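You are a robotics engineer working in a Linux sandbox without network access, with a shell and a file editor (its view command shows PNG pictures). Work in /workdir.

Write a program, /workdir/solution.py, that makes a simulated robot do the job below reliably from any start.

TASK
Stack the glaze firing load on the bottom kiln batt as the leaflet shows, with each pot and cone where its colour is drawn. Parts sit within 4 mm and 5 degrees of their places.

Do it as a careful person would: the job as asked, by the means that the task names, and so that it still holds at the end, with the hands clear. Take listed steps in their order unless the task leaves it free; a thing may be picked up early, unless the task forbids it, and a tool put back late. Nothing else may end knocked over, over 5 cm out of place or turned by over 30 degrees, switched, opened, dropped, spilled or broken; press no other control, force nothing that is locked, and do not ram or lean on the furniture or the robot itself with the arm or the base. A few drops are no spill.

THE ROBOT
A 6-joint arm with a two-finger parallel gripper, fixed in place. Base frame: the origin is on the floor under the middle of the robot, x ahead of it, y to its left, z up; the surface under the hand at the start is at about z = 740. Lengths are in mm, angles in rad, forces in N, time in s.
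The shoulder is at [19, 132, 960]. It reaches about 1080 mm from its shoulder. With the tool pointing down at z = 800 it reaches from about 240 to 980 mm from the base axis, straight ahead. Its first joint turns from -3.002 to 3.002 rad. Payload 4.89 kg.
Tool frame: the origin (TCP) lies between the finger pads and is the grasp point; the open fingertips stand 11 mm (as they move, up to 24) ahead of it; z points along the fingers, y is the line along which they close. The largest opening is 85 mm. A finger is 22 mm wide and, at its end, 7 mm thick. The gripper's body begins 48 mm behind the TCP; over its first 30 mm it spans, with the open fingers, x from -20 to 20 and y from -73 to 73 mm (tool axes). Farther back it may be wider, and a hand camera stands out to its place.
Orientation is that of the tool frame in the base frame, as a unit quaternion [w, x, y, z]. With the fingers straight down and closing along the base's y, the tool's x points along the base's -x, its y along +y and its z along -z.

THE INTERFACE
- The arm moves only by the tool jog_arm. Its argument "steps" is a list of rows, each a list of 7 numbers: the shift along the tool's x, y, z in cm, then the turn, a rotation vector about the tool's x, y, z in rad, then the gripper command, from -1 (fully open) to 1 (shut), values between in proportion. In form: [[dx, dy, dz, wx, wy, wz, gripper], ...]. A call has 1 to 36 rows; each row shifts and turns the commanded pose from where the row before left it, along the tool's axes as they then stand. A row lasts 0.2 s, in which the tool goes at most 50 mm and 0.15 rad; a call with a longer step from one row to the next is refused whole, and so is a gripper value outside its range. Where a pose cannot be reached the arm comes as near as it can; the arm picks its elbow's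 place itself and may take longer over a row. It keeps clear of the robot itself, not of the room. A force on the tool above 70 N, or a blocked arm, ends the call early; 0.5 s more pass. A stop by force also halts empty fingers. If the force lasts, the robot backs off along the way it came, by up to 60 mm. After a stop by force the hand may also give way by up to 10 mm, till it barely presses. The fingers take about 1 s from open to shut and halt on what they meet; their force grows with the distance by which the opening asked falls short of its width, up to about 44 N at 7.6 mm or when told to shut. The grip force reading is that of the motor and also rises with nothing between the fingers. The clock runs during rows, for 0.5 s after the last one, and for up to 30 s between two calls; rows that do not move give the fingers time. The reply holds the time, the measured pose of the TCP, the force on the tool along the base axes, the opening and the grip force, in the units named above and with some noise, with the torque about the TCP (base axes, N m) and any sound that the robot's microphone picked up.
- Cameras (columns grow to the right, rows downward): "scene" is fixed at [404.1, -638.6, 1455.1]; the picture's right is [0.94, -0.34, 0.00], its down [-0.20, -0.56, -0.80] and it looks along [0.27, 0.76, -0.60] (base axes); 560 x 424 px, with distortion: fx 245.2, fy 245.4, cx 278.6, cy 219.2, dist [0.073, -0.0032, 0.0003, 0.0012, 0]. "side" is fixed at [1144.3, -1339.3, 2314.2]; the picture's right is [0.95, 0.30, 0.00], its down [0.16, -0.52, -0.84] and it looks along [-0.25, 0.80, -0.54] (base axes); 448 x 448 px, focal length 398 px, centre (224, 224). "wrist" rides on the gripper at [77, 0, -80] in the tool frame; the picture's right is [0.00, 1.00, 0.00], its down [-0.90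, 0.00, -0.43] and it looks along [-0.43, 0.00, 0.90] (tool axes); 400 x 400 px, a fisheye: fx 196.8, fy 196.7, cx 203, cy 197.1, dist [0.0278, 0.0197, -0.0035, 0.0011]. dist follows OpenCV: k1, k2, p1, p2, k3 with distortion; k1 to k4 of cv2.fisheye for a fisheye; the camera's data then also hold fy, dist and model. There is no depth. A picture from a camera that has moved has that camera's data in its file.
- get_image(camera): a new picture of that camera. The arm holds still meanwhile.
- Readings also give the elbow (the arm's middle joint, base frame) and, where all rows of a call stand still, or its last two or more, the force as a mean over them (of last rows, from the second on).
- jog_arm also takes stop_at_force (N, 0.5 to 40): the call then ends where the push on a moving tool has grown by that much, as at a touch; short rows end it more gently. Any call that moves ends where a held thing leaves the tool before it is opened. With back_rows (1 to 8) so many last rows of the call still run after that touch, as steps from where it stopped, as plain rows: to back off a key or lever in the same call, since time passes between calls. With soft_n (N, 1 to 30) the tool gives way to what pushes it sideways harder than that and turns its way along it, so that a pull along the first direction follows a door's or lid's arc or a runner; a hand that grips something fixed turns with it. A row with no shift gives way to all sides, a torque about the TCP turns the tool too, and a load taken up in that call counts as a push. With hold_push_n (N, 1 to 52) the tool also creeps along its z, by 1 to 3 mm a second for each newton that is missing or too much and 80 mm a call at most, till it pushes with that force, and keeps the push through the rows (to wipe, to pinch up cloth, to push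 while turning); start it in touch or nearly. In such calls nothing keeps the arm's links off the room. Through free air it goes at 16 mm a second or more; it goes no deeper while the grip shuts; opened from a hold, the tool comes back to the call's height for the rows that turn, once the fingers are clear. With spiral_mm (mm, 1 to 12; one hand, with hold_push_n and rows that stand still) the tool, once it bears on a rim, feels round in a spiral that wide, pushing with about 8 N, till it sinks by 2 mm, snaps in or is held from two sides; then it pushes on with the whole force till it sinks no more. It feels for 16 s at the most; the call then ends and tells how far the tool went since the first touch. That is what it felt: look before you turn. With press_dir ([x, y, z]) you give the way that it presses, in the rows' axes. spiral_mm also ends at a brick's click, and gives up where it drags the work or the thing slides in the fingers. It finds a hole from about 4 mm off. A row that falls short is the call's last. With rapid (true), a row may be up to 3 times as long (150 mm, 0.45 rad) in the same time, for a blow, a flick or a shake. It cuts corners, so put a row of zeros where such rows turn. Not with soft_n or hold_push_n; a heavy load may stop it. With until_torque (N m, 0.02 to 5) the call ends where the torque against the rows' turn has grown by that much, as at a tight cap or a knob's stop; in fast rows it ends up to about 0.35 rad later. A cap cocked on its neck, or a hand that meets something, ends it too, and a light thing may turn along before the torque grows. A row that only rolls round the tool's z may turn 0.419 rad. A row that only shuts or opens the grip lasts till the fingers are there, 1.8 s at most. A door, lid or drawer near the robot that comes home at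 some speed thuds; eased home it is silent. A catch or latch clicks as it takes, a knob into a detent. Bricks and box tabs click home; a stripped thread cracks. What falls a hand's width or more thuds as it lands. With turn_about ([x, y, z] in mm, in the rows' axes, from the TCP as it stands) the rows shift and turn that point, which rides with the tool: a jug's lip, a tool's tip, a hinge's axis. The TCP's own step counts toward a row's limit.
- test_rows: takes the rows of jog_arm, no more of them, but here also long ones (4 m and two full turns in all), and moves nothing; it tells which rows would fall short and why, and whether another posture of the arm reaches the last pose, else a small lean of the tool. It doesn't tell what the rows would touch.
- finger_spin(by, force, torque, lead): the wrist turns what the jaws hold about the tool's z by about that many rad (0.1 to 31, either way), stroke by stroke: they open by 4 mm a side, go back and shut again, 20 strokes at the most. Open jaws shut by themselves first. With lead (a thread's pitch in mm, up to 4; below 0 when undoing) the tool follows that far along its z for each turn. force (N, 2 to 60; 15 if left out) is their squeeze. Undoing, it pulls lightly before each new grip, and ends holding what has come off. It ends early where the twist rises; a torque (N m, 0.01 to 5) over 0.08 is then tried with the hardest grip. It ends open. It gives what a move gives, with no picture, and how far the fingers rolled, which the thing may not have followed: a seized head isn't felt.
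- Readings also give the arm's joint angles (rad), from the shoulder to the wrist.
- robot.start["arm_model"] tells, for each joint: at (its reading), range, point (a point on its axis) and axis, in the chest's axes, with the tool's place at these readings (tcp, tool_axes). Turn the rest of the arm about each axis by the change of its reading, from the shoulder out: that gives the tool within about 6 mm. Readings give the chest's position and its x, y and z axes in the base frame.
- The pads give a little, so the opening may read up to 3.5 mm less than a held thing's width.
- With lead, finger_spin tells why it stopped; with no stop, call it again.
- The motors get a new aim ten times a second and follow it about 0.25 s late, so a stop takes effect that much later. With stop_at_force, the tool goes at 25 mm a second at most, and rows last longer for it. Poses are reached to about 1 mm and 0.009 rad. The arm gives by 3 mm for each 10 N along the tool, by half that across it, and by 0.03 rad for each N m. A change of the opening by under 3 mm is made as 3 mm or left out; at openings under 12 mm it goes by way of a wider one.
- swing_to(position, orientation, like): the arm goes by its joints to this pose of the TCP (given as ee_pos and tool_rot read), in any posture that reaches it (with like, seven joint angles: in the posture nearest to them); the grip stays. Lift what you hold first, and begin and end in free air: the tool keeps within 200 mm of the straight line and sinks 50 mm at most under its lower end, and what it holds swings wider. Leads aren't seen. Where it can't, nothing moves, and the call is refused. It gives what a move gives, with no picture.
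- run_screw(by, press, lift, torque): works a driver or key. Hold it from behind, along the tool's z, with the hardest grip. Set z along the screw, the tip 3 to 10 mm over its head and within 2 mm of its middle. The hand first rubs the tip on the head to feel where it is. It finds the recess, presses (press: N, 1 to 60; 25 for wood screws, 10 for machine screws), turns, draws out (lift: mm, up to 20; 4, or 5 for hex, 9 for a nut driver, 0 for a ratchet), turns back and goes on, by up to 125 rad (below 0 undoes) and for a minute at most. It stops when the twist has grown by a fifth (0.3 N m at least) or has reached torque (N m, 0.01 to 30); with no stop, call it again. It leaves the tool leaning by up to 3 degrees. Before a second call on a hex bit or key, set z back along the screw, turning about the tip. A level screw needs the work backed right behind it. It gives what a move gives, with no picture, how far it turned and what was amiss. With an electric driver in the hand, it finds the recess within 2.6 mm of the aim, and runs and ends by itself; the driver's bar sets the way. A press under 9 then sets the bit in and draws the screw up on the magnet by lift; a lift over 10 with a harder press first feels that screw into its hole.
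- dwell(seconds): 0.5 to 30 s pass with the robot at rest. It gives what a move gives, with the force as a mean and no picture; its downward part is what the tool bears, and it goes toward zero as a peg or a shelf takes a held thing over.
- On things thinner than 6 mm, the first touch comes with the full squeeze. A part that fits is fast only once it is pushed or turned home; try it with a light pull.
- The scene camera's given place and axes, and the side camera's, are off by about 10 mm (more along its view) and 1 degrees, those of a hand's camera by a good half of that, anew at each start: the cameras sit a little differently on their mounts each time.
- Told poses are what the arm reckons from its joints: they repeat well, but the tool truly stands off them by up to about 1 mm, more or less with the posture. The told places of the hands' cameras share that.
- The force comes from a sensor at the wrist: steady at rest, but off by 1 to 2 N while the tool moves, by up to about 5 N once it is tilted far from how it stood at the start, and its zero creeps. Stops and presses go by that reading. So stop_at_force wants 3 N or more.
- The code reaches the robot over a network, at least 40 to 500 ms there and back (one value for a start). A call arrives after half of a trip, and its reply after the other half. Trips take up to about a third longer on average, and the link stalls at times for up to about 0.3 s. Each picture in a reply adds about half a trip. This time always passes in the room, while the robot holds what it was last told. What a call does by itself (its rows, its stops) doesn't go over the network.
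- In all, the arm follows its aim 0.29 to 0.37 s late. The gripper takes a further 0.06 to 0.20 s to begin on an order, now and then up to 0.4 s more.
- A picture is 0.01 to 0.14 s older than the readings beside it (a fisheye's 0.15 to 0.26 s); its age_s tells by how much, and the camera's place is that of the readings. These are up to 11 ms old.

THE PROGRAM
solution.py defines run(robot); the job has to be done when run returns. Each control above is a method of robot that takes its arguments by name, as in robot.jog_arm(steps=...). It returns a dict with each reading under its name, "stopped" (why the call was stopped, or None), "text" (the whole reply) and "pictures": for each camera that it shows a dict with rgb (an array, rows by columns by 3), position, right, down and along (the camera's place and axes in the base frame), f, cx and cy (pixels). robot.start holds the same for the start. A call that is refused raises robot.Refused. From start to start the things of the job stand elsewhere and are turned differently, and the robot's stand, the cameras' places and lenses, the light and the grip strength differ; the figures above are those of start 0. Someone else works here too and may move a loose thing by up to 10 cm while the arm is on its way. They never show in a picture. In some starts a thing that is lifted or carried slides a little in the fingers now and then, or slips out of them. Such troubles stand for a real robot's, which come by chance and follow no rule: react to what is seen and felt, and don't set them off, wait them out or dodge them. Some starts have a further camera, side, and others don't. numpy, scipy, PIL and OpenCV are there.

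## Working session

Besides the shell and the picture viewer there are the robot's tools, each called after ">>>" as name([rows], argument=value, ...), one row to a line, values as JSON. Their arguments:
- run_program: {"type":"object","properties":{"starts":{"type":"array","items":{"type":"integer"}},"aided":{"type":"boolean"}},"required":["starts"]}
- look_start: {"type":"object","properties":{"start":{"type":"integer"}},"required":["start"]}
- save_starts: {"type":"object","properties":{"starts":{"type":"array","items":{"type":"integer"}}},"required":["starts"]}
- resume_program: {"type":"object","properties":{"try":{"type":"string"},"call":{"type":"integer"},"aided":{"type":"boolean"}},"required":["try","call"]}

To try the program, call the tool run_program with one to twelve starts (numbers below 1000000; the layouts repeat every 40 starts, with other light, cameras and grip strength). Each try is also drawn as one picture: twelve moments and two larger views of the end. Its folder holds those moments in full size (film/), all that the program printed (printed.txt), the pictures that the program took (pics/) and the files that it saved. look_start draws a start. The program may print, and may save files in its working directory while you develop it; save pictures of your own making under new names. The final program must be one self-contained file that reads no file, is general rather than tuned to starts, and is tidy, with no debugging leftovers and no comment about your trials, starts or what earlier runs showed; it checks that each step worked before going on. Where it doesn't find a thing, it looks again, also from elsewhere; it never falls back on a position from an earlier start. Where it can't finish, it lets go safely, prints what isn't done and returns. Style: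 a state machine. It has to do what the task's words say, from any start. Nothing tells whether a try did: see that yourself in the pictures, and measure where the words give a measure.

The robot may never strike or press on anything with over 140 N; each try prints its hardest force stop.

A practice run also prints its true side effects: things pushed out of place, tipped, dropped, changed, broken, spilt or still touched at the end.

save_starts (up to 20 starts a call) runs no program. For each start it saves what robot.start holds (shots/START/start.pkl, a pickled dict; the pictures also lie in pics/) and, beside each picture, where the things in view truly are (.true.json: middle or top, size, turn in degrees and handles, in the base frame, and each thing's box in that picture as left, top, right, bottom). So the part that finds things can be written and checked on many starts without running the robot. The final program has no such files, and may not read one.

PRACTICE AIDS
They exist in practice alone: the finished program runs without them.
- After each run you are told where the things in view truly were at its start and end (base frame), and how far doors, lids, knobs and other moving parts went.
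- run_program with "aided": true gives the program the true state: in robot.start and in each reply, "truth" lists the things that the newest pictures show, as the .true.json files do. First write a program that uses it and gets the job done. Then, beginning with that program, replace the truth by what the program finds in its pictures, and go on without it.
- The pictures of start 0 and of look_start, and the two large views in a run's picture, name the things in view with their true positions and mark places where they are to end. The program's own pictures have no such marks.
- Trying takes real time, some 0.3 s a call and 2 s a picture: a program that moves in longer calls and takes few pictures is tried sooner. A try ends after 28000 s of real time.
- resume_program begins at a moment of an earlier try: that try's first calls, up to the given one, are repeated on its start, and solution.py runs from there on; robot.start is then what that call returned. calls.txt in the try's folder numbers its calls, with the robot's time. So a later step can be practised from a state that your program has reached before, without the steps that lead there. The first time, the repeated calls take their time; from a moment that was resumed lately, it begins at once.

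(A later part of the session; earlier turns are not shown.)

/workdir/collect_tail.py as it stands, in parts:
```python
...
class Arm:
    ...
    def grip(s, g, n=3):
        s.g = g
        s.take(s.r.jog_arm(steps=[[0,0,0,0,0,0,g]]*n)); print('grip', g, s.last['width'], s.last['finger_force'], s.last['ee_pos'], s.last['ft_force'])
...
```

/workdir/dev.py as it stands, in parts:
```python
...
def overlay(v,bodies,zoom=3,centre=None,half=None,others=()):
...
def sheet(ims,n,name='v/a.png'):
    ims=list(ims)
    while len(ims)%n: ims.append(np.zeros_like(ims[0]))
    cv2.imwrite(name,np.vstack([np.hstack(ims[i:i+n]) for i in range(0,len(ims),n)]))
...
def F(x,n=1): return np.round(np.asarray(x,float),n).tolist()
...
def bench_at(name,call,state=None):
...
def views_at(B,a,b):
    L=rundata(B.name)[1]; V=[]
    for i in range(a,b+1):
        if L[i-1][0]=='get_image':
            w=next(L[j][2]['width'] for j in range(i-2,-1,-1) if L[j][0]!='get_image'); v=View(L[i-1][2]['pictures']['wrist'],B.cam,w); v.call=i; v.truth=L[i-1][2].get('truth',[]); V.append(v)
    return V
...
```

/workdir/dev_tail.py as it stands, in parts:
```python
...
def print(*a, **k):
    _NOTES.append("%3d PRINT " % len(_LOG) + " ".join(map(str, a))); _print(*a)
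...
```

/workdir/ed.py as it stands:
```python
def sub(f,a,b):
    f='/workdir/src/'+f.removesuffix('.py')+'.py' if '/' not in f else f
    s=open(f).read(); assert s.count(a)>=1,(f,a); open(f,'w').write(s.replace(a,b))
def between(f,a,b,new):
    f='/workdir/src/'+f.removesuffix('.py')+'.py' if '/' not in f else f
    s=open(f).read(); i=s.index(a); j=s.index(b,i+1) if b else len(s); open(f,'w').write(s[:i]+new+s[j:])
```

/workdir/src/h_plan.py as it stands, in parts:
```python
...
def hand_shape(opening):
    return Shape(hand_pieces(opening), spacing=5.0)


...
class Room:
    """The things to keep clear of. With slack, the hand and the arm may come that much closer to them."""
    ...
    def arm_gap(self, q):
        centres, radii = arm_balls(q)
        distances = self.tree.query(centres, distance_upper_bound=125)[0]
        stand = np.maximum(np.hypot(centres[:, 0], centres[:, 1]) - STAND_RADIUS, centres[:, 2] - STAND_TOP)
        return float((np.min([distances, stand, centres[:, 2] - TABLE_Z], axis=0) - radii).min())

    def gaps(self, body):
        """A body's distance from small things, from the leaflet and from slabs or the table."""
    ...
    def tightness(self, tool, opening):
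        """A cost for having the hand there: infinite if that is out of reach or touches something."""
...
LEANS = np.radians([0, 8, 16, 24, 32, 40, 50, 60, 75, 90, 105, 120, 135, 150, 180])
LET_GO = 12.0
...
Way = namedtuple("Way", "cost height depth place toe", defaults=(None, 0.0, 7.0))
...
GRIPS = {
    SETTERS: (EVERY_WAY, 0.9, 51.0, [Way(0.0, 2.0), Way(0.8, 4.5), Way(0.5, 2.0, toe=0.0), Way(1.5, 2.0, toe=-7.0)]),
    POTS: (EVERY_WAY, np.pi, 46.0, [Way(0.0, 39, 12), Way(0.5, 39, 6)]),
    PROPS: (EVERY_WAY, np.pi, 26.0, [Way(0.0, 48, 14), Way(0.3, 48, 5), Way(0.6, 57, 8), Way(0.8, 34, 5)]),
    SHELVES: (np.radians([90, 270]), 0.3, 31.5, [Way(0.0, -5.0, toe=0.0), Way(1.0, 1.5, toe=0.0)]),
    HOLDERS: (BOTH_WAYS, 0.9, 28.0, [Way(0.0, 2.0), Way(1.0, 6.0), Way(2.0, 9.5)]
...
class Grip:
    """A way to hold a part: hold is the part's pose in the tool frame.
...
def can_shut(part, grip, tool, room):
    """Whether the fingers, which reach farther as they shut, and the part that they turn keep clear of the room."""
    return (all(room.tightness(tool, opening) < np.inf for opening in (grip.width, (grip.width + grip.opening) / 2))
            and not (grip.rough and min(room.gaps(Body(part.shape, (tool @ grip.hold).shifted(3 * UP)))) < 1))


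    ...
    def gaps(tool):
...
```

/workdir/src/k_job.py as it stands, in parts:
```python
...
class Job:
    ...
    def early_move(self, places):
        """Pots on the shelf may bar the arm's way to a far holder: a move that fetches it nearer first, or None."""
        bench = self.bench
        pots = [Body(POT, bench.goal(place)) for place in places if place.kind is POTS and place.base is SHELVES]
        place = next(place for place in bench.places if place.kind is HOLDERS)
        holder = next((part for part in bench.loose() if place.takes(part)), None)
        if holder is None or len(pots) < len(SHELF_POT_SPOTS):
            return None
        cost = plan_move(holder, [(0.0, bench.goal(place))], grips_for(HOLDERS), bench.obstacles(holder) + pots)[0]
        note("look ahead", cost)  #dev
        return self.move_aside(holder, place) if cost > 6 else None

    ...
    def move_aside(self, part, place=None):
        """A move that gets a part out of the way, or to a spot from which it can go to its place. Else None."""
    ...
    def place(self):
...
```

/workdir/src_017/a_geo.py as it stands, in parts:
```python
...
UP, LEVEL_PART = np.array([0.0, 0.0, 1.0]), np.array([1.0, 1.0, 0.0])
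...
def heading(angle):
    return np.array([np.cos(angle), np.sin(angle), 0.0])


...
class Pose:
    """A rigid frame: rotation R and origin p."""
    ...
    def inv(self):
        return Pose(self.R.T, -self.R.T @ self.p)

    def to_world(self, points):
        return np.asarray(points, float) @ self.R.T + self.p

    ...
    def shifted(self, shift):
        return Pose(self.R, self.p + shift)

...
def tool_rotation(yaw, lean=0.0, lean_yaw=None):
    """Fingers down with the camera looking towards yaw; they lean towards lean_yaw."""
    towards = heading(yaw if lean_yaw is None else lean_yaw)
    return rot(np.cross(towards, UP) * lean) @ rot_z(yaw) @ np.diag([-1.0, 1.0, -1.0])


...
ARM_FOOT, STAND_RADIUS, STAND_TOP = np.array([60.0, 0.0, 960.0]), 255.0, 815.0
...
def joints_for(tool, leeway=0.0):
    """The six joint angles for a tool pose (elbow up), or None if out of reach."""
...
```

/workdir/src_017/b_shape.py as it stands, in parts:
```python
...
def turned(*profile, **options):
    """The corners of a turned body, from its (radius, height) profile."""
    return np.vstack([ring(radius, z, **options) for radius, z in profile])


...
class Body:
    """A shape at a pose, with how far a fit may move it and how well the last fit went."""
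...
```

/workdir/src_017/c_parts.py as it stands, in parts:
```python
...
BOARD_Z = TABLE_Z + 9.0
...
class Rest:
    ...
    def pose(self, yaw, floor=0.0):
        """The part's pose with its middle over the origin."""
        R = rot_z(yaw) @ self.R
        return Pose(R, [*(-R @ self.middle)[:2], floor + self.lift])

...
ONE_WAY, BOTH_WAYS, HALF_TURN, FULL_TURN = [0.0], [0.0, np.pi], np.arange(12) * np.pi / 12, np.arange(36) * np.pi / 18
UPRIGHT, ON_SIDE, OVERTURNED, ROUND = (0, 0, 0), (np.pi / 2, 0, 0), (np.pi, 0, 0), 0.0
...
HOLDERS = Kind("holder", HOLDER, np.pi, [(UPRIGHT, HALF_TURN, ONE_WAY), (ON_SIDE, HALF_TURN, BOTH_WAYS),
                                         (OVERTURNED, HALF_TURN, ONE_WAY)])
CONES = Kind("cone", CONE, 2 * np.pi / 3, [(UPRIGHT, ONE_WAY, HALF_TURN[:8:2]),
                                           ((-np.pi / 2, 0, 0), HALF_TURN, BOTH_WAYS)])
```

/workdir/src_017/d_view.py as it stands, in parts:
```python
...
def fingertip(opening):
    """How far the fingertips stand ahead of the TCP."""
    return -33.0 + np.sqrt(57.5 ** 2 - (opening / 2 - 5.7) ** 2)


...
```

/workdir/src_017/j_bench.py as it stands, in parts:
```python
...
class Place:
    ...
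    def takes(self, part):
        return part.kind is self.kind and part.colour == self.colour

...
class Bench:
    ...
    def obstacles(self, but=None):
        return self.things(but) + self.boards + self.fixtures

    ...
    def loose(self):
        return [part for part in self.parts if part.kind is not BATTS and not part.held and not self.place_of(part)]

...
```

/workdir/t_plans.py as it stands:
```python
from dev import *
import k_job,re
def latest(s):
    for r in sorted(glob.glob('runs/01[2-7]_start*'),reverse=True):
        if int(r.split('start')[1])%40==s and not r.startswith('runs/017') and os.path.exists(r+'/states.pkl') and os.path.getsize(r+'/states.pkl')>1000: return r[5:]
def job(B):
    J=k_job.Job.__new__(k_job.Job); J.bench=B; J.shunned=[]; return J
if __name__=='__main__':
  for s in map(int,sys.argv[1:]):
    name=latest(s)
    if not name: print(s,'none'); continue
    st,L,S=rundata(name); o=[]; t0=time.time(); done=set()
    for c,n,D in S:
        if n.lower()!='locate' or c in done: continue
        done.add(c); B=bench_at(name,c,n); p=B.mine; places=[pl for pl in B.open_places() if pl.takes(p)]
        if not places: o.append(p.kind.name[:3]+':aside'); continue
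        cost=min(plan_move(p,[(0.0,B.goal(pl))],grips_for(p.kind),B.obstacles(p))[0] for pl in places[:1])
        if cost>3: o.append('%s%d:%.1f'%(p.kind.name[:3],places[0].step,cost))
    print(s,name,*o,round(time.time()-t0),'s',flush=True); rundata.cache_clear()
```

```bash
cd /workdir && export OMP_NUM_THREADS=1 OPENBLAS_NUM_THREADS=1 && sed -i 's/return self.move_aside(holder, place) if cost > 6 else None/return self.move_aside(holder, place) if cost > 4 else None/' src/k_job.py && cat src/b_shape.py | sed -n 60,135p && cat inject.py && for r in 120 129; do grep -nE "cone" runs/017_start$r/notes.txt | grep -vE "candidates|review|outline" | cut -c1-200 | tail -32 | head -24; done
```

```text
                        add(a, b, normals[i], normals[j], CREASE if fold > 0.9 else OUTLINE)
        folds = len(rows)
        for line, kind, (outward, upward) in marks:
            for a, b in zip(line, np.roll(line, -1, 0)):
                face = UP if a[2] > self.middle[2] else -UP
                add(a, b, unit(outward * unit(np.cross(b - a, UP)) + upward * face), face, kind)
        rows, self.folds = np.array(rows), np.arange(len(rows)) < folds
        self.points, self.tangents = rows[:, :3], rows[:, 3:6]
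        self.normals_a, self.normals_b, self.kinds = rows[:, 6:9], rows[:, 9:12], rows[:, 12].astype(int)
        self.frame = np.vstack([self.corners, self.points[self.kinds == CREASE]])
        self.skin = np.vstack([self.frame, *skin])
        scatter = random.uniform(self.corners.min(0), self.corners.max(0), (600, 3))
        self.inner = scatter[self.gap(scatter) < -1.0][:80]

    def gap(self, points):
        """About how far points lie outside the shape (negative inside)."""
        return np.min([(points @ planes[:, :3].T + planes[:, 3]).max(-1) for planes in self.planes], axis=0)

    def roof(self, up):
        """The inner points, raised to just under the surface."""
        points = self.inner[:, None] + np.arange(0, 2 * self.radius, 2.0)[:, None] * up
        return points[np.arange(len(points)), (self.gap(points) < 0).cumsum(1).argmax(1)]

    def hides(self, points, eye, swell=-0.3):
        """Whether the shape stands between the points and the eye."""
        hidden = np.zeros(len(points), bool)
        for planes in self.planes:
            start = points @ planes[:, :3].T + planes[:, 3] - swell
            slope = (eye - points) @ planes[:, :3].T + 1e-9
            t = -start / slope
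            hidden |= np.where(slope < 0, t, 0).max(1, initial=0) < np.where(slope > 0, t, 1).min(1, initial=1)
        return hidden

    def contour(self, eye):
        """The edge points seen from the eye, their tangents, outward directions and kinds."""
        sight = eye - self.points
        front_a, front_b = (self.normals_a * sight).sum(1) > 0, (self.normals_b * sight).sum(1) > 0
        outline = (front_a != front_b) & self.folds
        keep = np.nonzero(outline | (front_a & front_b & (self.kinds != OUTLINE)))[0]
        if len(self.planes) > 1:
            keep = keep[~self.hides(self.points[keep], eye)]
        return (self.points[keep], self.tangents[keep], (self.normals_a + self.normals_b)[keep],
                np.where(outline[keep], OUTLINE, self.kinds[keep]))


class Body:
    """A shape at a pose, with how far a fit may move it and how well the last fit went."""

    sunk = -np.inf

    def __init__(self, shape, pose, give=None, colour=None):
        self.shape, self.pose, self.give, self.colour = shape, pose, give, colour
        self.support = self.match = 0.0
        self.seen = 0

    @property
    def centre(self):
        return self.pose.to_world(self.shape.middle)

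    @property
    def bottom(self):
        return self.pose.p[2] + (self.shape.corners @ self.pose.R[2]).min()

    @property
    def top(self):
        return self.pose.p[2] + (self.shape.corners @ self.pose.R[2]).max()

    def gap(self, points):
        return self.shape.gap(self.pose.to_local(points))

    def beside(self, point):
        """How far a point lies outside the footprint of a level slab (negative inside)."""
        return (np.abs(self.pose.to_local(point)) - self.shape.corners.max(0))[:2].max()

    def hides(self, points, eye, swell=-0.3):
        return self.shape.hides(self.pose.to_local(points), self.pose.to_local(eye), swell)

_carry = Job.carry; _PLAN = None
def _dropping(job):
    global _PLAN
    if _PLAN is None:
        rng = np.random.RandomState(int(job.arm.robot.start["pictures"]["wrist"]["rgb"].astype(int).sum()) % 2**31)
        _PLAN = {k: [rng.randint(n), rng.uniform(30, 70)] for k, n, p in INJECT if rng.rand() < p}; _print("inject", _PLAN)
    name = job.move.part.kind.name
    if name in _PLAN and job.move.place:
        _PLAN[name][0] -= 1
        if _PLAN[name][0] < 0:
            h = _PLAN.pop(name)[1]; arm = job.arm; o = arm.opening; note("INJECT", name, h)
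            arm.line(job.move.tool.shifted(h * UP)); arm.set_opening(job.move.grip.width + 8); arm.jog([arm.tool], 3); arm.set_opening(o)
    return _carry(job)
Job.carry = _dropping
35: 46  291 found red cone <824.3 394.9 749.0 y-144.1 t0.0> 0.47 368 True
37: 46  294 found white cone <821.7 275.2 749.0 y87.5 t0.0> 0.64 276 True
39: 46  296 found grey cone <822.5 335.5 749.0 y90.6 t0.0> 0.55 274 True
313:286 1306 plan step 8: white cone at [0.0, 0.0] on the holder <821.7 275.2 749.0 y87.5 t0.0> 2.02 (15.00 None 0.00 4.00 0.00 4.19 [0.18 0.95 1.08 2.04 1.57 0.74])
319:293 1329 INJECT cone 59.31
320:297 PRINT carry: the cone has left the fingers
323:305 1362 recheck red cone <823.8 394.9 751.1 y-151.0 t0.5> 0.72 212 0.68
324:305 1362 recheck grey cone <823.3 335.2 751.2 y85.7 t0.7> 0.66 165 0.58
325:305 1364 found white cone <858.5 293.4 753.6 y-175.7 t90.0> 0.68 318 True
328:305 1367 plan step 8: grey cone at [36.0, 0.0] on the holder <822.6 335.4 749.0 y86.7 t0.0> 2.03 (15.00 None 0.00 4.00 0.00 4.19 [0.25 1.01 0.97 1.98 1.57 0.83])
345:321 1442 plan step 8: red cone at [-36.0, 0.0] on the holder <824.0 395.4 749.0 y-152.6 t0.0> 2.04 (15.00 None 0.00 4.00 0.00 2.09 [0.32 1.09 0.81 1.90 1.57 0.89])
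362:339 1520 plan step 8: white cone at [0.0, 0.0] on the holder <858.5 293.4 753.6 y-175.7 t90.0> inf None
363:339 1567 plan aside cone 6.72 (5.44 None 0.47 -11.00 0.79 1.57 True 27.50 [-0.05 1.07 1.04 1.99 0.79 1.39] <725.2 -283.5 749.0 y37.6 t0.0>)
376:352 1647 plan step 8: white cone at [0.0, 0.0] on the holder <728.5 -283.0 749.0 y-83.1 t0.0> 2.17 (15.00 None 0.00 4.00 0.00 1.05 [-0.58 0.78 1.43 2.21 1.57 -0.18])
35: 45  278 found red cone <819.6 504.0 749.0 y92.7 t0.0> 0.61 271 True
37: 45  282 found white cone <829.8 384.1 749.0 y-25.7 t0.0> 0.59 325 True
39: 45  284 found grey cone <825.0 443.2 749.0 y103.0 t0.0> 0.44 325 True
281:266 1215 recheck red cone <818.9 503.0 751.7 y99.5 t0.5> 0.70 187 0.57
282:266 1215 recheck white cone <829.1 384.4 750.9 y-26.3 t0.4> 0.76 127 0.71
283:266 1215 recheck grey cone <824.5 443.8 751.0 y93.1 t0.2> 0.54 147 0.47
300:280 1300 plan step 8: white cone at [0.0, 0.0] on the holder <829.2 384.3 749.0 y-26.1 t0.0> 2.05 (15.00 None 0.00 4.00 0.00 3.14 [0.30 1.09 0.81 1.90 1.57 -2.38])
317:295 1355 plan step 8: grey cone at [36.0, 0.0] on the holder <824.5 443.9 749.0 y94.1 t0.0> 2.12 (15.00 None 0.00 4.00 0.00 1.05 [0.37 1.17 0.64 1.81 1.57 -2.32])
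323:302 1373 INJECT cone 52.72
324:306 PRINT carry: the cone has left the fingers
327:314 1401 recheck red cone <820.5 503.6 750.7 y92.2 t0.4> 0.67 236 0.62
328:314 1402 found grey cone <864.2 362.5 753.5 y-40.7 t90.0> 0.63 271 True
331:314 1403 plan step 8: red cone at [-36.0, 0.0] on the holder <820.3 503.8 749.0 y94.0 t0.0> 2.18 (15.00 None 0.00 4.00 0.14 5.24 [0.43 1.17 0.69 1.99 1.55 -0.16])
348:330 1470 plan step 8: grey cone at [36.0, 0.0] on the holder <864.2 362.5 753.5 y-40.7 t90.0> inf None
349:330 1523 plan aside cone 24.68 (-1.00 None -0.70 -11.00 1.57 1.57 True 27.50 [0.28 1.22 0.58 1.80 1.57 -0.58] <789.6 -7.6 753.5 y139.2 t90.0>)
362:343 1610 plan step 8: grey cone at [36.0, 0.0] on the holder <790.0 -6.3 753.6 y139.5 t90.0> inf None
363:343 1665 plan aside cone 5.41 (8.38 None 1.01 -11.00 0.61 1.57 True 27.50 [-0.53 0.86 1.83 2.93 0.63 1.87] <740.1 -207.0 749.0 y13.4 t0.0>)
376:356 1757 plan step 8: grey cone at [36.0, 0.0] on the holder <737.7 -209.2 749.0 y133.0 t0.0> 2.00 (15.00 None 0.00 4.00 0.00 5.24 [-0.49 0.74 1.50 2.24 1.57 -1.76])
```

```bash
cd /workdir && export OMP_NUM_THREADS=1 OPENBLAS_NUM_THREADS=1 && cat > t.py <<'E'
from dev import *
ims=[]
for name,call in (('017_start123',410),('017_start125',300),('017_start126',285),('017_start128',385),('017_start131',357),('017_start131',372)):
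    B=bench_at(name,call); c=[p for p in B.loose() if p.kind is CONES and p.pose.tilt>.7][0]
    V=sorted(views_at(B,call-9,call),key=lambda v:np.linalg.norm(v.place.p-c.centre))
    tr=[t for v in V for t in v.truth if c.colour in t['name'] and 'cone' in t['name']]
    print(name,c.colour,F(c.centre),F(c.pose.R[:,2],2),'z row',F(c.pose.R[2],2),'bottom',F(c.bottom),tr[:1])
    ims+=[overlay(v,[c]+B.fixtures[1:],4,c.centre,50) for v in V[:2]]
sheet(ims,4)
E
python t.py
```

```text
017_start123 red [851.4, 520.9, 755.8] [0.98, 0.19, -0.0] z row [0.0, -1.0, -0.0] bottom 749.0 [{'name': 'red firing cone', 'centre': [853.0, 522.0, 756.0], 'size': [16.0, 13.0, 60.0], 'yaw': -79.0, 'tilt': 90, 'foot_top_z': [749.0, 762.0]}]
017_start125 red [797.2, 455.1, 759.0] [-0.96, -0.21, -0.19] z row [-0.07, -0.98, -0.19] bottom 749.1 [{'name': 'red firing cone', 'centre': [796.0, 454.0, 759.0], 'size': [16.0, 13.0, 60.0], 'yaw': 102.0, 'tilt': 101, 'foot_top_z': [746.0, 772.0]}]
017_start126 grey [803.0, 408.6, 758.0] [-0.89, 0.42, -0.19] z row [0.09, -0.98, -0.19] bottom 748.2 []
017_start128 red [891.1, 519.0, 760.2] [0.35, 0.91, -0.23] z row [0.09, -0.97, -0.23] bottom 749.3 [{'name': 'red firing cone', 'centre': [893.0, 517.0, 757.0], 'size': [16.0, 13.0, 60.0], 'yaw': -175.0, 'tilt': 103, 'foot_top_z': [740.0, 773.0]}]
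017_start131 red [796.6, 443.8, 752.4] [-0.12, 0.99, 0.04] z row [-0.54, -0.84, 0.04] bottom 741.4 [{'name': 'red firing cone', 'centre': [791.0, 441.0, 755.0], 'size': [16.0, 13.0, 60.0], 'yaw': -177.0, 'tilt': 92, 'foot_top_z': [745.0, 765.0]}]
017_start131 red [796.6, 443.8, 752.4] [-0.12, 0.99, 0.04] z row [-0.54, -0.84, 0.04] bottom 741.4 [{'name': 'red firing cone', 'centre': [791.0, 441.0, 755.0], 'size': [16.0, 13.0, 60.0], 'yaw': -177.0, 'tilt': 92, 'foot_top_z': [745.0, 765.0]}]
```

View /workdir/v/a.png

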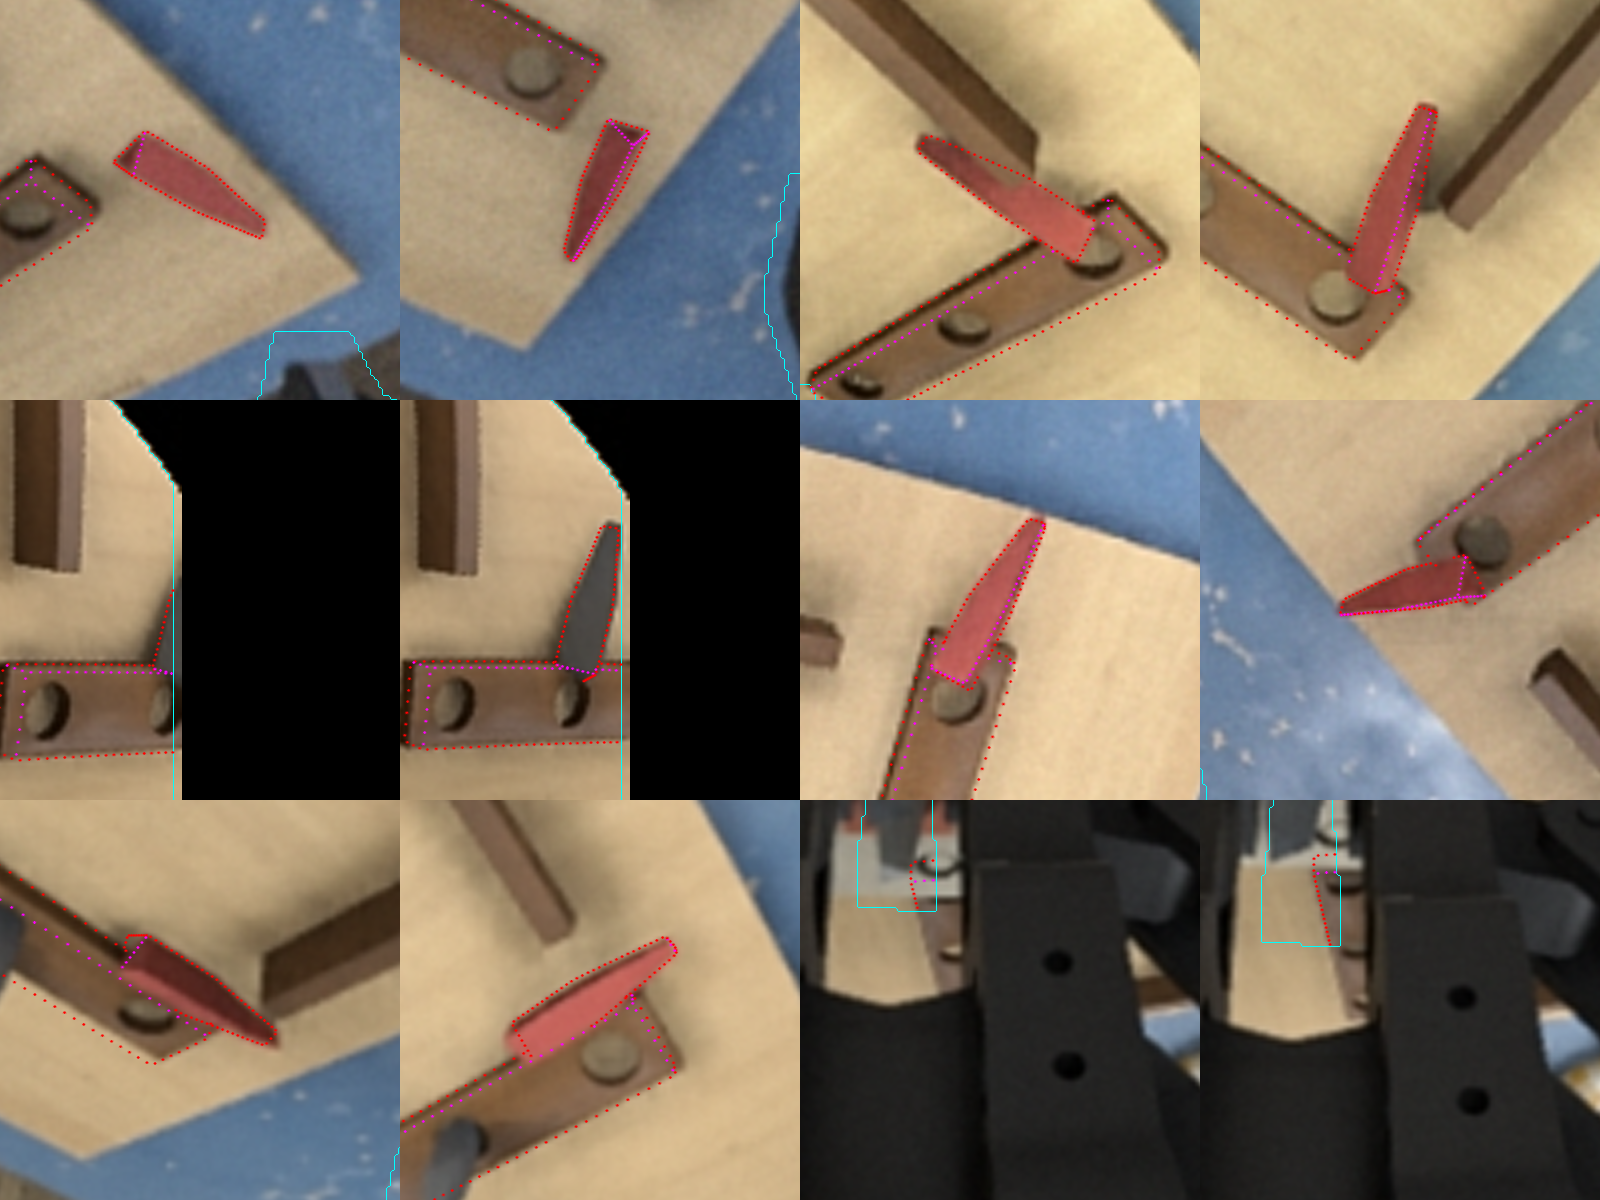

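```bash
cd /workdir && export OMP_NUM_THREADS=1 OPENBLAS_NUM_THREADS=1 && sed -n 1,45p src/b_shape.py && grep -n "def fingertip" -A28 src/*.py | cut -d- -f3- && cat > t.py <<'E'
from dev import *
CASES=(('017_start123',410),('017_start125',300),('017_start126',285),('017_start128',385),('017_start131',372))
for name,call in CASES:
    B=bench_at(name,call); c=[p for p in B.loose() if p.kind is CONES and p.pose.tilt>.7][0]
    if '131' in name: c.pose=c.pose.shifted(np.array([-5,-2,5.]))
    room=Room(B.obstacles(c)); ax=np.arctan2(*c.pose.R[1::-1,2]); print(name,F(c.centre),'reach',F(np.linalg.norm((c.centre-ARM_FOOT)[:2])))
    for skew in (0,15,-15,30,-30,45,-45,90):
        ok=[]; why=dict(reach=0,arm=0,hand=0)
        for flip,lean,s,h in product((0,np.pi),np.radians([0,12,-12,24,-24,36,-36,48,-48]),(10,18,26,34,42) if skew!=90 else (29,),(1.5,4)):
            R=tool_rotation(ax+flip+np.radians(skew),lean); w=58 if skew==90 else 15; op=72 if skew==90 else (15+22*abs(np.sin(np.radians(skew))))/np.cos(np.radians(skew))+12
            low=min((R@(x,0,fingertip(w)) for x in(-11,11)),key=lambda p:p[2]); mid=R@(0,0,fingertip(w)); t=abs(lean)/.45; pad=mid+(low-mid)*min(t,1)*.8; pad[2]=low[2]
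            spot=c.pose.to_world((0,0,s)); spot[2]=BOARD_Z+h; tool=Pose(R,spot-pad)
            q=joints_for(tool)
            if q is None: why['reach']+=1
            elif room.arm_gap(q)<3: why['arm']+=1
            else:
                k=room.tightness(tool,op)+room.tightness(tool,w)
                if k<np.inf: ok.append((round(k/2,1),round(np.degrees(lean)),s,h))
                else: why['hand']+=1
        print('  ',skew,len(ok),why,F(sorted(ok)[:3]))
E
python t.py
```

```text
from a_geo import *
# ---------------------------------------------------------------- shapes

OUTLINE, CREASE, PRINT = 0, 1, 2

# Which way a mark faces, as (outward from its middle, away from the top or bottom face that it lies in).
FLAT, INNER_WALL, NEAR_SIDE = (0, 1), (-1, -0.15), (1, 0.2)


def ring(radius, z, centre=(0.0, 0.0), count=36, phase=0.0):
    a = phase + 2 * np.pi * np.arange(count) / count
    return np.column_stack([centre[0] + radius * np.cos(a), centre[1] + radius * np.sin(a), np.full(count, z)])


def rectangle(x0, x1, y0, y1, z):
    return np.array([[x0, y0, z], [x1, y0, z], [x1, y1, z], [x0, y1, z]], float)


def box(x0, x1, y0, y1, z0, z1):
    return np.vstack([rectangle(x0, x1, y0, y1, z0), rectangle(x0, x1, y0, y1, z1)])


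def turned(*profile, **options):
    """The corners of a turned body, from its (radius, height) profile."""
    return np.vstack([ring(radius, z, **options) for radius, z in profile])


def along(a, b, spacing):
    count = max(1, int(round(np.linalg.norm(b - a) / spacing)))
    return a + (b - a) * ((np.arange(count) + 0.5) / count)[:, None]


class Shape:
    """A union of convex pieces, with marks: closed flat lines that are printed or cut on it."""

    def __init__(self, pieces, marks=(), spacing=3.0):
        self.pieces = [np.asarray(piece, float) for piece in pieces]
        self.corners = np.vstack(self.pieces)
        self.middle = (self.corners.min(0) + self.corners.max(0)) / 2
        self.radius = np.linalg.norm(self.corners - self.middle, axis=1).max()
        self.planes, rows, skin = [], [], []
        random = np.random.default_rng(0)

        def add(a, b, normal_a, normal_b, kind):
            rows.extend([*point, *unit(b - a), *normal_a, *normal_b, kind] for point in along(a, b, spacing))
src/d_view.py:49:def fingertip(opening):
    """How far the fingertips stand ahead of the TCP."""
    return -33.0 + np.sqrt(57.5 ** 2 - (opening / 2 - 5.7) ** 2)


def hand_pieces(opening):
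    """The gripper as convex pieces in the tool frame."""
    tip, face = fingertip(opening), opening / 2
    right = [box(-11, 11, face, face + 8, tip - 38, tip),
             np.vstack([box(-11, 11, face + 2, face + 8, tip - 57, tip - 16),
                        box(-14, 14, face + 8, face + 31, tip - 57, tip - 44)]),
             np.vstack([box(-20, 20, face + 1, face + 14, tip - 51, tip - 38), box(-20, 20, 6, 20, -84, -70)]),
             np.vstack([box(-14, 14, face + 18, face + 31, tip - 57, tip - 45),
                        box(-14, 14, 30, 50 + 0.22 * opening, -95, -66)])]
    palm = np.vstack([box(-20, 20, -22, 22, -52, -50), turned((40, -68), (42, -95), count=12)])
    return right + [piece * [1, -1, 1] for piece in right] + [palm]


def rotation_of(quaternion):
    w, x, y, z = quaternion
    return Rotation.from_quat([x, y, z, w]).as_matrix()


def told_place(picture):
    axes = np.column_stack([picture["right"], picture["down"], picture["along"]])
    u, _, vt = np.linalg.svd(axes)
    return Pose(u @ vt, picture["position"])


017_start123 [851.4, 520.9, 755.8] reach 947.5
   0 48 {'reach': 100, 'arm': 32, 'hand': 0} [[0.1, 24.0, 10.0, 4.0], [0.1, 24.0, 18.0, 4.0], [0.2, 24.0, 10.0, 1.5]]
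   15 26 {'reach': 140, 'arm': 14, 'hand': 0} [[0.1, 24.0, 10.0, 1.5], [0.1, 24.0, 10.0, 4.0], [0.1, 24.0, 18.0, 1.5]]
   -15 20 {'reach': 100, 'arm': 60, 'hand': 0} [[0.3, -24.0, 10.0, 1.5], [0.3, -24.0, 10.0, 4.0], [0.3, 24.0, 10.0, 1.5]]
   30 52 {'reach': 100, 'arm': 28, 'hand': 0} [[0.0, 24.0, 10.0, 4.0], [0.0, 24.0, 18.0, 4.0], [0.1, 24.0, 10.0, 1.5]]
   -30 1 {'reach': 108, 'arm': 66, 'hand': 5} [[1.9, -24.0, 18.0, 4.0]]
   45 52 {'reach': 100, 'arm': 28, 'hand': 0} [[0.0, -24.0, 10.0, 4.0], [0.0, 24.0, 10.0, 4.0], [0.0, 24.0, 18.0, 4.0]]
   -45 0 {'reach': 116, 'arm': 64, 'hand': 0} []
   90 0 {'reach': 24, 'arm': 12, 'hand': 0} []
017_start125 [797.2, 455.1, 759.0] reach 866.4
   0 0 {'reach': 82, 'arm': 17, 'hand': 81} []
   15 0 {'reach': 126, 'arm': 14, 'hand': 40} []
   -15 8 {'reach': 68, 'arm': 19, 'hand': 85} [[0.1, -36.0, 18.0, 4.0], [0.1, 0.0, 18.0, 4.0], [0.2, 0.0, 18.0, 1.5]]
   30 0 {'reach': 72, 'arm': 20, 'hand': 88} []
   -30 4 {'reach': 64, 'arm': 19, 'hand': 93} [[0.1, -36.0, 18.0, 1.5], [0.1, -36.0, 18.0, 4.0], [0.9, 36.0, 18.0, 4.0]]
   45 0 {'reach': 68, 'arm': 18, 'hand': 94} []
   -45 7 {'reach': 52, 'arm': 22, 'hand': 99} [[0.1, -36.0, 18.0, 4.0], [0.1, -24.0, 26.0, 4.0], [0.1, -12.0, 26.0, 4.0]]
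   90 0 {'reach': 8, 'arm': 7, 'hand': 21} []
017_start126 [803.0, 408.6, 758.0] reach 847.9
   0 62 {'reach': 48, 'arm': 22, 'hand': 48} [[0.0, -36.0, 26.0, 4.0], [0.0, -36.0, 34.0, 4.0], [0.0, -36.0, 42.0, 4.0]]
   15 76 {'reach': 60, 'arm': 10, 'hand': 34} [[0.0, -36.0, 26.0, 4.0], [0.0, -36.0, 34.0, 4.0], [0.0, -36.0, 42.0, 4.0]]
   -15 57 {'reach': 32, 'arm': 26, 'hand': 65} [[0.0, -36.0, 26.0, 4.0], [0.0, -36.0, 34.0, 4.0], [0.0, -36.0, 42.0, 4.0]]
   30 76 {'reach': 60, 'arm': 15, 'hand': 29} [[0.0, 0.0, 26.0, 4.0], [0.0, 0.0, 34.0, 4.0], [0.0, 0.0, 42.0, 4.0]]
   -30 41 {'reach': 0, 'arm': 33, 'hand': 106} [[0.0, -36.0, 34.0, 4.0], [0.0, -36.0, 42.0, 4.0], [0.0, -24.0, 42.0, 4.0]]
   45 27 {'reach': 120, 'arm': 14, 'hand': 19} [[0.0, 0.0, 34.0, 4.0], [0.0, 0.0, 42.0, 4.0], [0.0, 12.0, 34.0, 4.0]]
   -45 7 {'reach': 0, 'arm': 30, 'hand': 143} [[0.1, -24.0, 42.0, 4.0], [0.1, -24.0, 42.0, 4.0], [0.1, 24.0, 42.0, 4.0]]
   90 0 {'reach': 12, 'arm': 2, 'hand': 22} []
017_start128 [891.1, 519.0, 760.2] reach 979.8
   0 0 {'reach': 120, 'arm': 56, 'hand': 4} []
   15 0 {'reach': 128, 'arm': 52, 'hand': 0} []
   -15 0 {'reach': 116, 'arm': 56, 'hand': 8} []
   30 0 {'reach': 164, 'arm': 16, 'hand': 0} []
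   -30 0 {'reach': 116, 'arm': 62, 'hand': 2} []
   45 0 {'reach': 180, 'arm': 0, 'hand': 0} []
   -45 0 {'reach': 148, 'arm': 32, 'hand': 0} []
   90 0 {'reach': 28, 'arm': 8, 'hand': 0} []
017_start131 [791.6, 441.8, 757.4] reach 854.6
   0 0 {'reach': 36, 'arm': 20, 'hand': 124} []
   15 0 {'reach': 0, 'arm': 38, 'hand': 142} []
   -15 0 {'reach': 52, 'arm': 18, 'hand': 110} []
   30 0 {'reach': 0, 'arm': 40, 'hand': 140} []
   -30 0 {'reach': 60, 'arm': 10, 'hand': 110} []
   45 0 {'reach': 40, 'arm': 20, 'hand': 120} []
   -45 0 {'reach': 60, 'arm': 24, 'hand': 96} []
   90 0 {'reach': 12, 'arm': 8, 'hand': 16} []
```

```bash
cd /workdir && export OMP_NUM_THREADS=1 OPENBLAS_NUM_THREADS=1 && sed -n 1,75p src/a_geo.py && grep -n "def find_in_hand" -B3 -A32 src/*.py | cut -d- -f3-
```

```text
import copy
from collections import namedtuple
from enum import Enum
from functools import lru_cache
from itertools import product, takewhile

import cv2
import numpy as np
from scipy import ndimage
from scipy.spatial import ConvexHull, cKDTree
from scipy.spatial.transform import Rotation

# ---------------------------------------------------------------- geometry

UP, LEVEL_PART = np.array([0.0, 0.0, 1.0]), np.array([1.0, 1.0, 0.0])
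TABLE_Z = 740.0


def unit(v):
    v = np.asarray(v, float)
    return v / (np.linalg.norm(v, axis=-1, keepdims=True) + 1e-12)


def rot(vector):
    return Rotation.from_rotvec(np.asarray(vector, float)).as_matrix()


def rotvec(R):
    return Rotation.from_matrix(R).as_rotvec()


def rot_z(angle):
    c, s = np.cos(angle), np.sin(angle)
    return np.array([[c, -s, 0.0], [s, c, 0.0], [0.0, 0.0, 1.0]])


def heading(angle):
    return np.array([np.cos(angle), np.sin(angle), 0.0])


def angle_between(a, b):
    return float(np.arccos(np.clip(unit(a) @ unit(b), -1, 1)))


def cost_of(option):
    return option[0]


def wrap(angle, period=2 * np.pi):
    return (angle + period / 2) % period - period / 2


class Pose:
    """A rigid frame: rotation R and origin p."""

    def __init__(self, R=None, p=(0, 0, 0)):
        self.R = np.eye(3) if R is None else np.asarray(R, float)
        self.p = np.asarray(p, float)

    def __matmul__(self, other):
        return Pose(self.R @ other.R, self.R @ other.p + self.p)

    def inv(self):
        return Pose(self.R.T, -self.R.T @ self.p)

    def to_world(self, points):
        return np.asarray(points, float) @ self.R.T + self.p

    def to_local(self, points):
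        return (np.asarray(points, float) - self.p) @ self.R

    def shifted(self, shift):
        return Pose(self.R, self.p + shift)

    def turned(self, vector, pivot):
    return max(part.pose, part.pose @ Pose(rot(OVERTURNED), PROP_HEIGHT * UP), key=spigot_shows)


src/g_search.py:189:def find_in_hand(part, view, holds, others):
    """The held part as the view shows it: in one of the holds that it had, unless it has plainly slid or swung."""
    tool = view.tool
    pads, across = tool.to_world((0, 0, fingertip(view.opening) - 9)), tool.R[:, 1]

    def fitted(pose, give, reaches):
        one = part.copy(pose, give)
        fit([one], [view], reaches, others=others, axes=tool.R)
        return one

    def coloured(one):
        return np.mean(colour_inside(one, [view], others) or 0.0)

    def gain(one):
        """How many more edge points it explains, less a toll for the slide and the swing."""
        slide = (one.pose.to_world(firm.pose.to_local(pads)) - pads) / [4, 4, 12]
        toll = 4 + 0.05 * one.seen + slide @ slide + (apart(one.pose, firm.pose)[1] / 0.25) ** 2
        return one.support * one.seen - firm.support * max(firm.seen, one.seen) - toll if one.support > 0.35 else -1

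    last = part.copy(tool @ holds[-1], FIRM)
    shown, unscreened = (len(visible_contour(last, view, screens)[0]) for screens in (others, ()))
    if shown < 0.7 * unscreened:
        return last
    fits = [(fitted(tool @ hold, FIRM, reaches), (tool @ hold).to_world(part.shape.middle))
            for hold in holds for reaches in ((3, 2, 1.5, 1.5), (1.5, 1.5), (0.8,))]
    firm = max(fits, key=lambda pair: pair[0].support - 0.03 * np.linalg.norm(pair[0].centre - pair[1]) ** 2)[0]
    tries = [fitted(last.pose.turned(swing * across, pads).shifted(ahead * np.cross(across, UP) - down * UP),
                    SLID, (5, 3, 2, 1.5, 1.5)) for swing in SWINGS for ahead, down in SLIDES]
    slid = [one for one in tries if gain(one) > 0 and coloured(one) > coloured(firm) - 0.15]
    return max(slid, key=gain, default=firm)


def rides_on(body, base):
```

```bash
cd /workdir && export OMP_NUM_THREADS=1 OPENBLAS_NUM_THREADS=1 && python - <<'E'
from ed import *
between('h_plan','class Grip:','def equivalents','''class Grip:
    """A way to hold a part: hold is the part's pose in the tool frame.

    A rough grip only serves to put a part where it can be taken properly; it is given in a frame on the floor that
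    the part lies on. Its fingers may come askew and turn the part about the upright as they shut.
    """

    def __init__(self, kind, yaw, lean, way, skew=0.0, floor=None):
        self.width, self.rough, self.skew = GRIPS[kind][2], floor is not None, abs(skew)
        self.opening = (self.width + 22 * abs(np.sin(skew))) / np.cos(skew) + LET_GO + 2
        self.cost = way.cost + 1.2 * min(abs(lean), 1.0) ** 1.5 + 2 * abs(skew) + 2 * self.rough
        self.sort = (way, lean) if kind.period == ROUND else (way, lean, yaw)
        R, tip = tool_rotation(yaw, lean), fingertip(self.width)
        spot = way.place * heading(yaw * (not self.rough)) + way.height * UP
        if kind is CONES and not self.rough:
            spot += 2.25 * np.cos(3 * yaw) * heading(yaw - np.pi / 2)
        if way.depth is None:
            pad = R @ (way.toe * np.clip(lean / 0.45, -1, 1), 0, tip - 4)
            pad[2] = min((R @ (x, 0, tip))[2] for x in (-11, 11))
        else:
            pad = R @ (0, 0, tip - way.depth)
        tool, floor = Pose(R, spot - pad), floor or Pose()
        self.hold, self.approach = (floor @ tool).inv(), floor @ tool.turned((0, 0, skew), spot)


@lru_cache(maxsize=None)
def grips_for(kind):
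    yaws, most_lean, _, ways = GRIPS[kind]
    leans = [sign * lean for lean in LEANS if lean <= most_lean for sign in ((1, -1) if 0 < lean < np.pi else (1,))]
    return [Grip(kind, *choice) for choice in product(yaws, leans, ways)]


@lru_cache(maxsize=None)
def rough_grips_for(kind):
    """For a far holder, and for a lying cone, which the pads' corners take just above the floor."""
    skews = np.radians([0, 15, -15, 28, -28, 38, -38])
    if kind is CONES:
        faces = [Pose(np.column_stack([UP, np.cross(UP, down), -down]), 4.55 * down)
                 for down in map(heading, np.radians([90, 210, 330]))]
        ways = [Way(abs(place - 21) / 12, 1.3, place=place, toe=11.0) for place in (13, 21, 28, 35)]
        leans = np.radians([0, 22, -22, 35, -35, 45, -45, 55, -55])
        return [Grip(kind, *choice) for choice in product(BOTH_WAYS, leans, ways, skews, faces)]
    ways = [Way(abs(place) / 25, 2.0, place=place) for place in (-42, -30, -15, 0, 15, 30, 42)]
    choices = product(BOTH_WAYS, np.radians([24, -24, 34, -34, 44, -44]), ways, skews)
    return [Grip(kind, yaw, lean, way, skew, Pose()) for yaw, lean, way, skew in choices
            if kind is HOLDERS and abs(way.place) + 26 * abs(np.sin(skew)) < 50]


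''')
E
cat > t.py <<'E'
from t_plans import *
os.environ['LOUD']='1'
CASES=(('017_start123',410),('017_start125',300),('017_start126',285),('017_start128',385),('017_start131',372),('017_start120',339),('017_start129',330),('017_start129',343))
for name,call in CASES[int(sys.argv[1])::2]:
    t0=time.time(); B=bench_at(name,call); c=[p for p in B.loose() if p.kind is CONES and p.pose.tilt>.7][0]
    pl=[pl for pl in B.places if pl.takes(c)][0]; print(name,end=' ')
    m=job(B).move_aside(c,pl); print('   ',round(time.time()-t0),'s',m and (F(m.tool.p),F(Body(hand_shape(13),m.tool).bottom),F(m.grip.skew,2)))
E
(python t.py 0 > v/p0.txt 2>&1 &); python t.py 1 > v/p1.txt 2>&1; sleep 20; cat v/p0.txt v/p1.txt
```

```text
017_start123 plan aside cone 23.58 (1.30 None 21 11.00 -0.38 3.14 True 27.50 [0.47 1.19 0.79 2.35 1.67 -2.89] <790.5 -165.4 753.5 y77 t90>)
    37 s ([844.6, 519.6, 777.1], 750.3, 0.0)
017_start126 plan aside cone inf None
    33 s None
017_start131 plan aside cone inf None
    28 s None
017_start129 plan aside cone 23.17 (1.30 None 21 11.00 -0.38 3.14 True 27.50 [0.22 1.07 1.01 2.40 1.35 2.54] <800.1 -30.4 753.5 y88 t90>)
    29 s ([878.5, 379.2, 777.1], 750.3, 0.0)
017_start125 plan aside cone inf None
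    26 s None
017_start128 plan aside cone inf None
    28 s None
017_start120 plan aside cone 6.92 (1.30 None 21 11.00 -0.79 0.00 True 27.50 [-0.05 1.07 1.04 2.00 0.79 1.40] <704.1 -322.0 749.0 y34 t0>)
    33 s ([860.5, 265.8, 775.4], 750.3, 0.0)
017_start129 plan aside cone 5.64 (1.30 None 21 11.00 0.61 3.14 True 27.50 [-0.42 0.75 1.75 2.70 0.99 -1.22] <771.1 -29.2 749.0 y-2 t0>)
    33 s ([774.6, -24.4, 776.7], 750.3, 0.0)
```

```bash
cd /workdir && export OMP_NUM_THREADS=1 OPENBLAS_NUM_THREADS=1 && python - <<'E'
from ed import *
between('h_plan','def can_shut','def plan_move','''def can_shut(part, grip, tool, room):
    """Whether the fingers, which reach farther as they shut, and the part that they turn keep clear of the room."""
    if any(room.tightness(tool, opening) == np.inf for opening in (grip.width, (grip.width + grip.opening) / 2)):
        return False
    before, after = (min(room.gaps(Body(part.shape, pose.shifted(3 * UP)))) for pose in (part.pose, tool @ grip.hold))
    return not grip.skew or after > min(1, before - 1)


''')
E
(python t.py 0 > v/p0.txt 2>&1 &); python t.py 1 > v/p1.txt 2>&1; sleep 10; cat v/p0.txt v/p1.txt
```

```text
017_start123 plan aside cone 23.58 (1.30 None 21 11.00 -0.38 3.14 True 27.50 [0.47 1.19 0.79 2.35 1.67 -2.89] <790.5 -165.4 753.5 y77 t90>)
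    33 s ([844.6, 519.6, 777.1], 750.3, 0.0)
017_start126 plan aside cone 7.29 (1.30 None 21 11.00 0.61 3.14 True 33.87 [0.46 1.04 1.38 3.15 1.99 0.48] <759.4 -168.8 749.0 y-14 t0>)
    31 s ([803.1, 405.7, 779.3], 754.0, 0.26)
017_start131 plan aside cone inf None
    29 s None
017_start129 plan aside cone 23.17 (1.30 None 21 11.00 -0.38 3.14 True 27.50 [0.22 1.07 1.01 2.40 1.35 2.54] <800.1 -30.4 753.5 y88 t90>)
    31 s ([878.5, 379.2, 777.1], 750.3, 0.0)
017_start125 plan aside cone 23.90 (1.30 None 21 11.00 0.38 3.14 True 33.87 [0.48 1.03 1.22 2.76 1.87 0.45] <818.2 -223.7 753.5 y74 t90>)
    28 s ([801.6, 457.4, 781.5], 754.8, 0.26)
017_start128 plan aside cone inf None
    24 s None
017_start120 plan aside cone 6.92 (1.30 None 21 11.00 -0.79 0.00 True 27.50 [-0.05 1.07 1.04 2.00 0.79 1.40] <704.1 -322.0 749.0 y34 t0>)
    31 s ([860.5, 265.8, 775.4], 750.3, 0.0)
017_start129 plan aside cone 5.64 (1.30 None 21 11.00 0.61 3.14 True 27.50 [-0.42 0.75 1.75 2.70 0.99 -1.22] <771.1 -29.2 749.0 y-2 t0>)
    34 s ([774.6, -24.4, 776.7], 750.3, 0.0)
```

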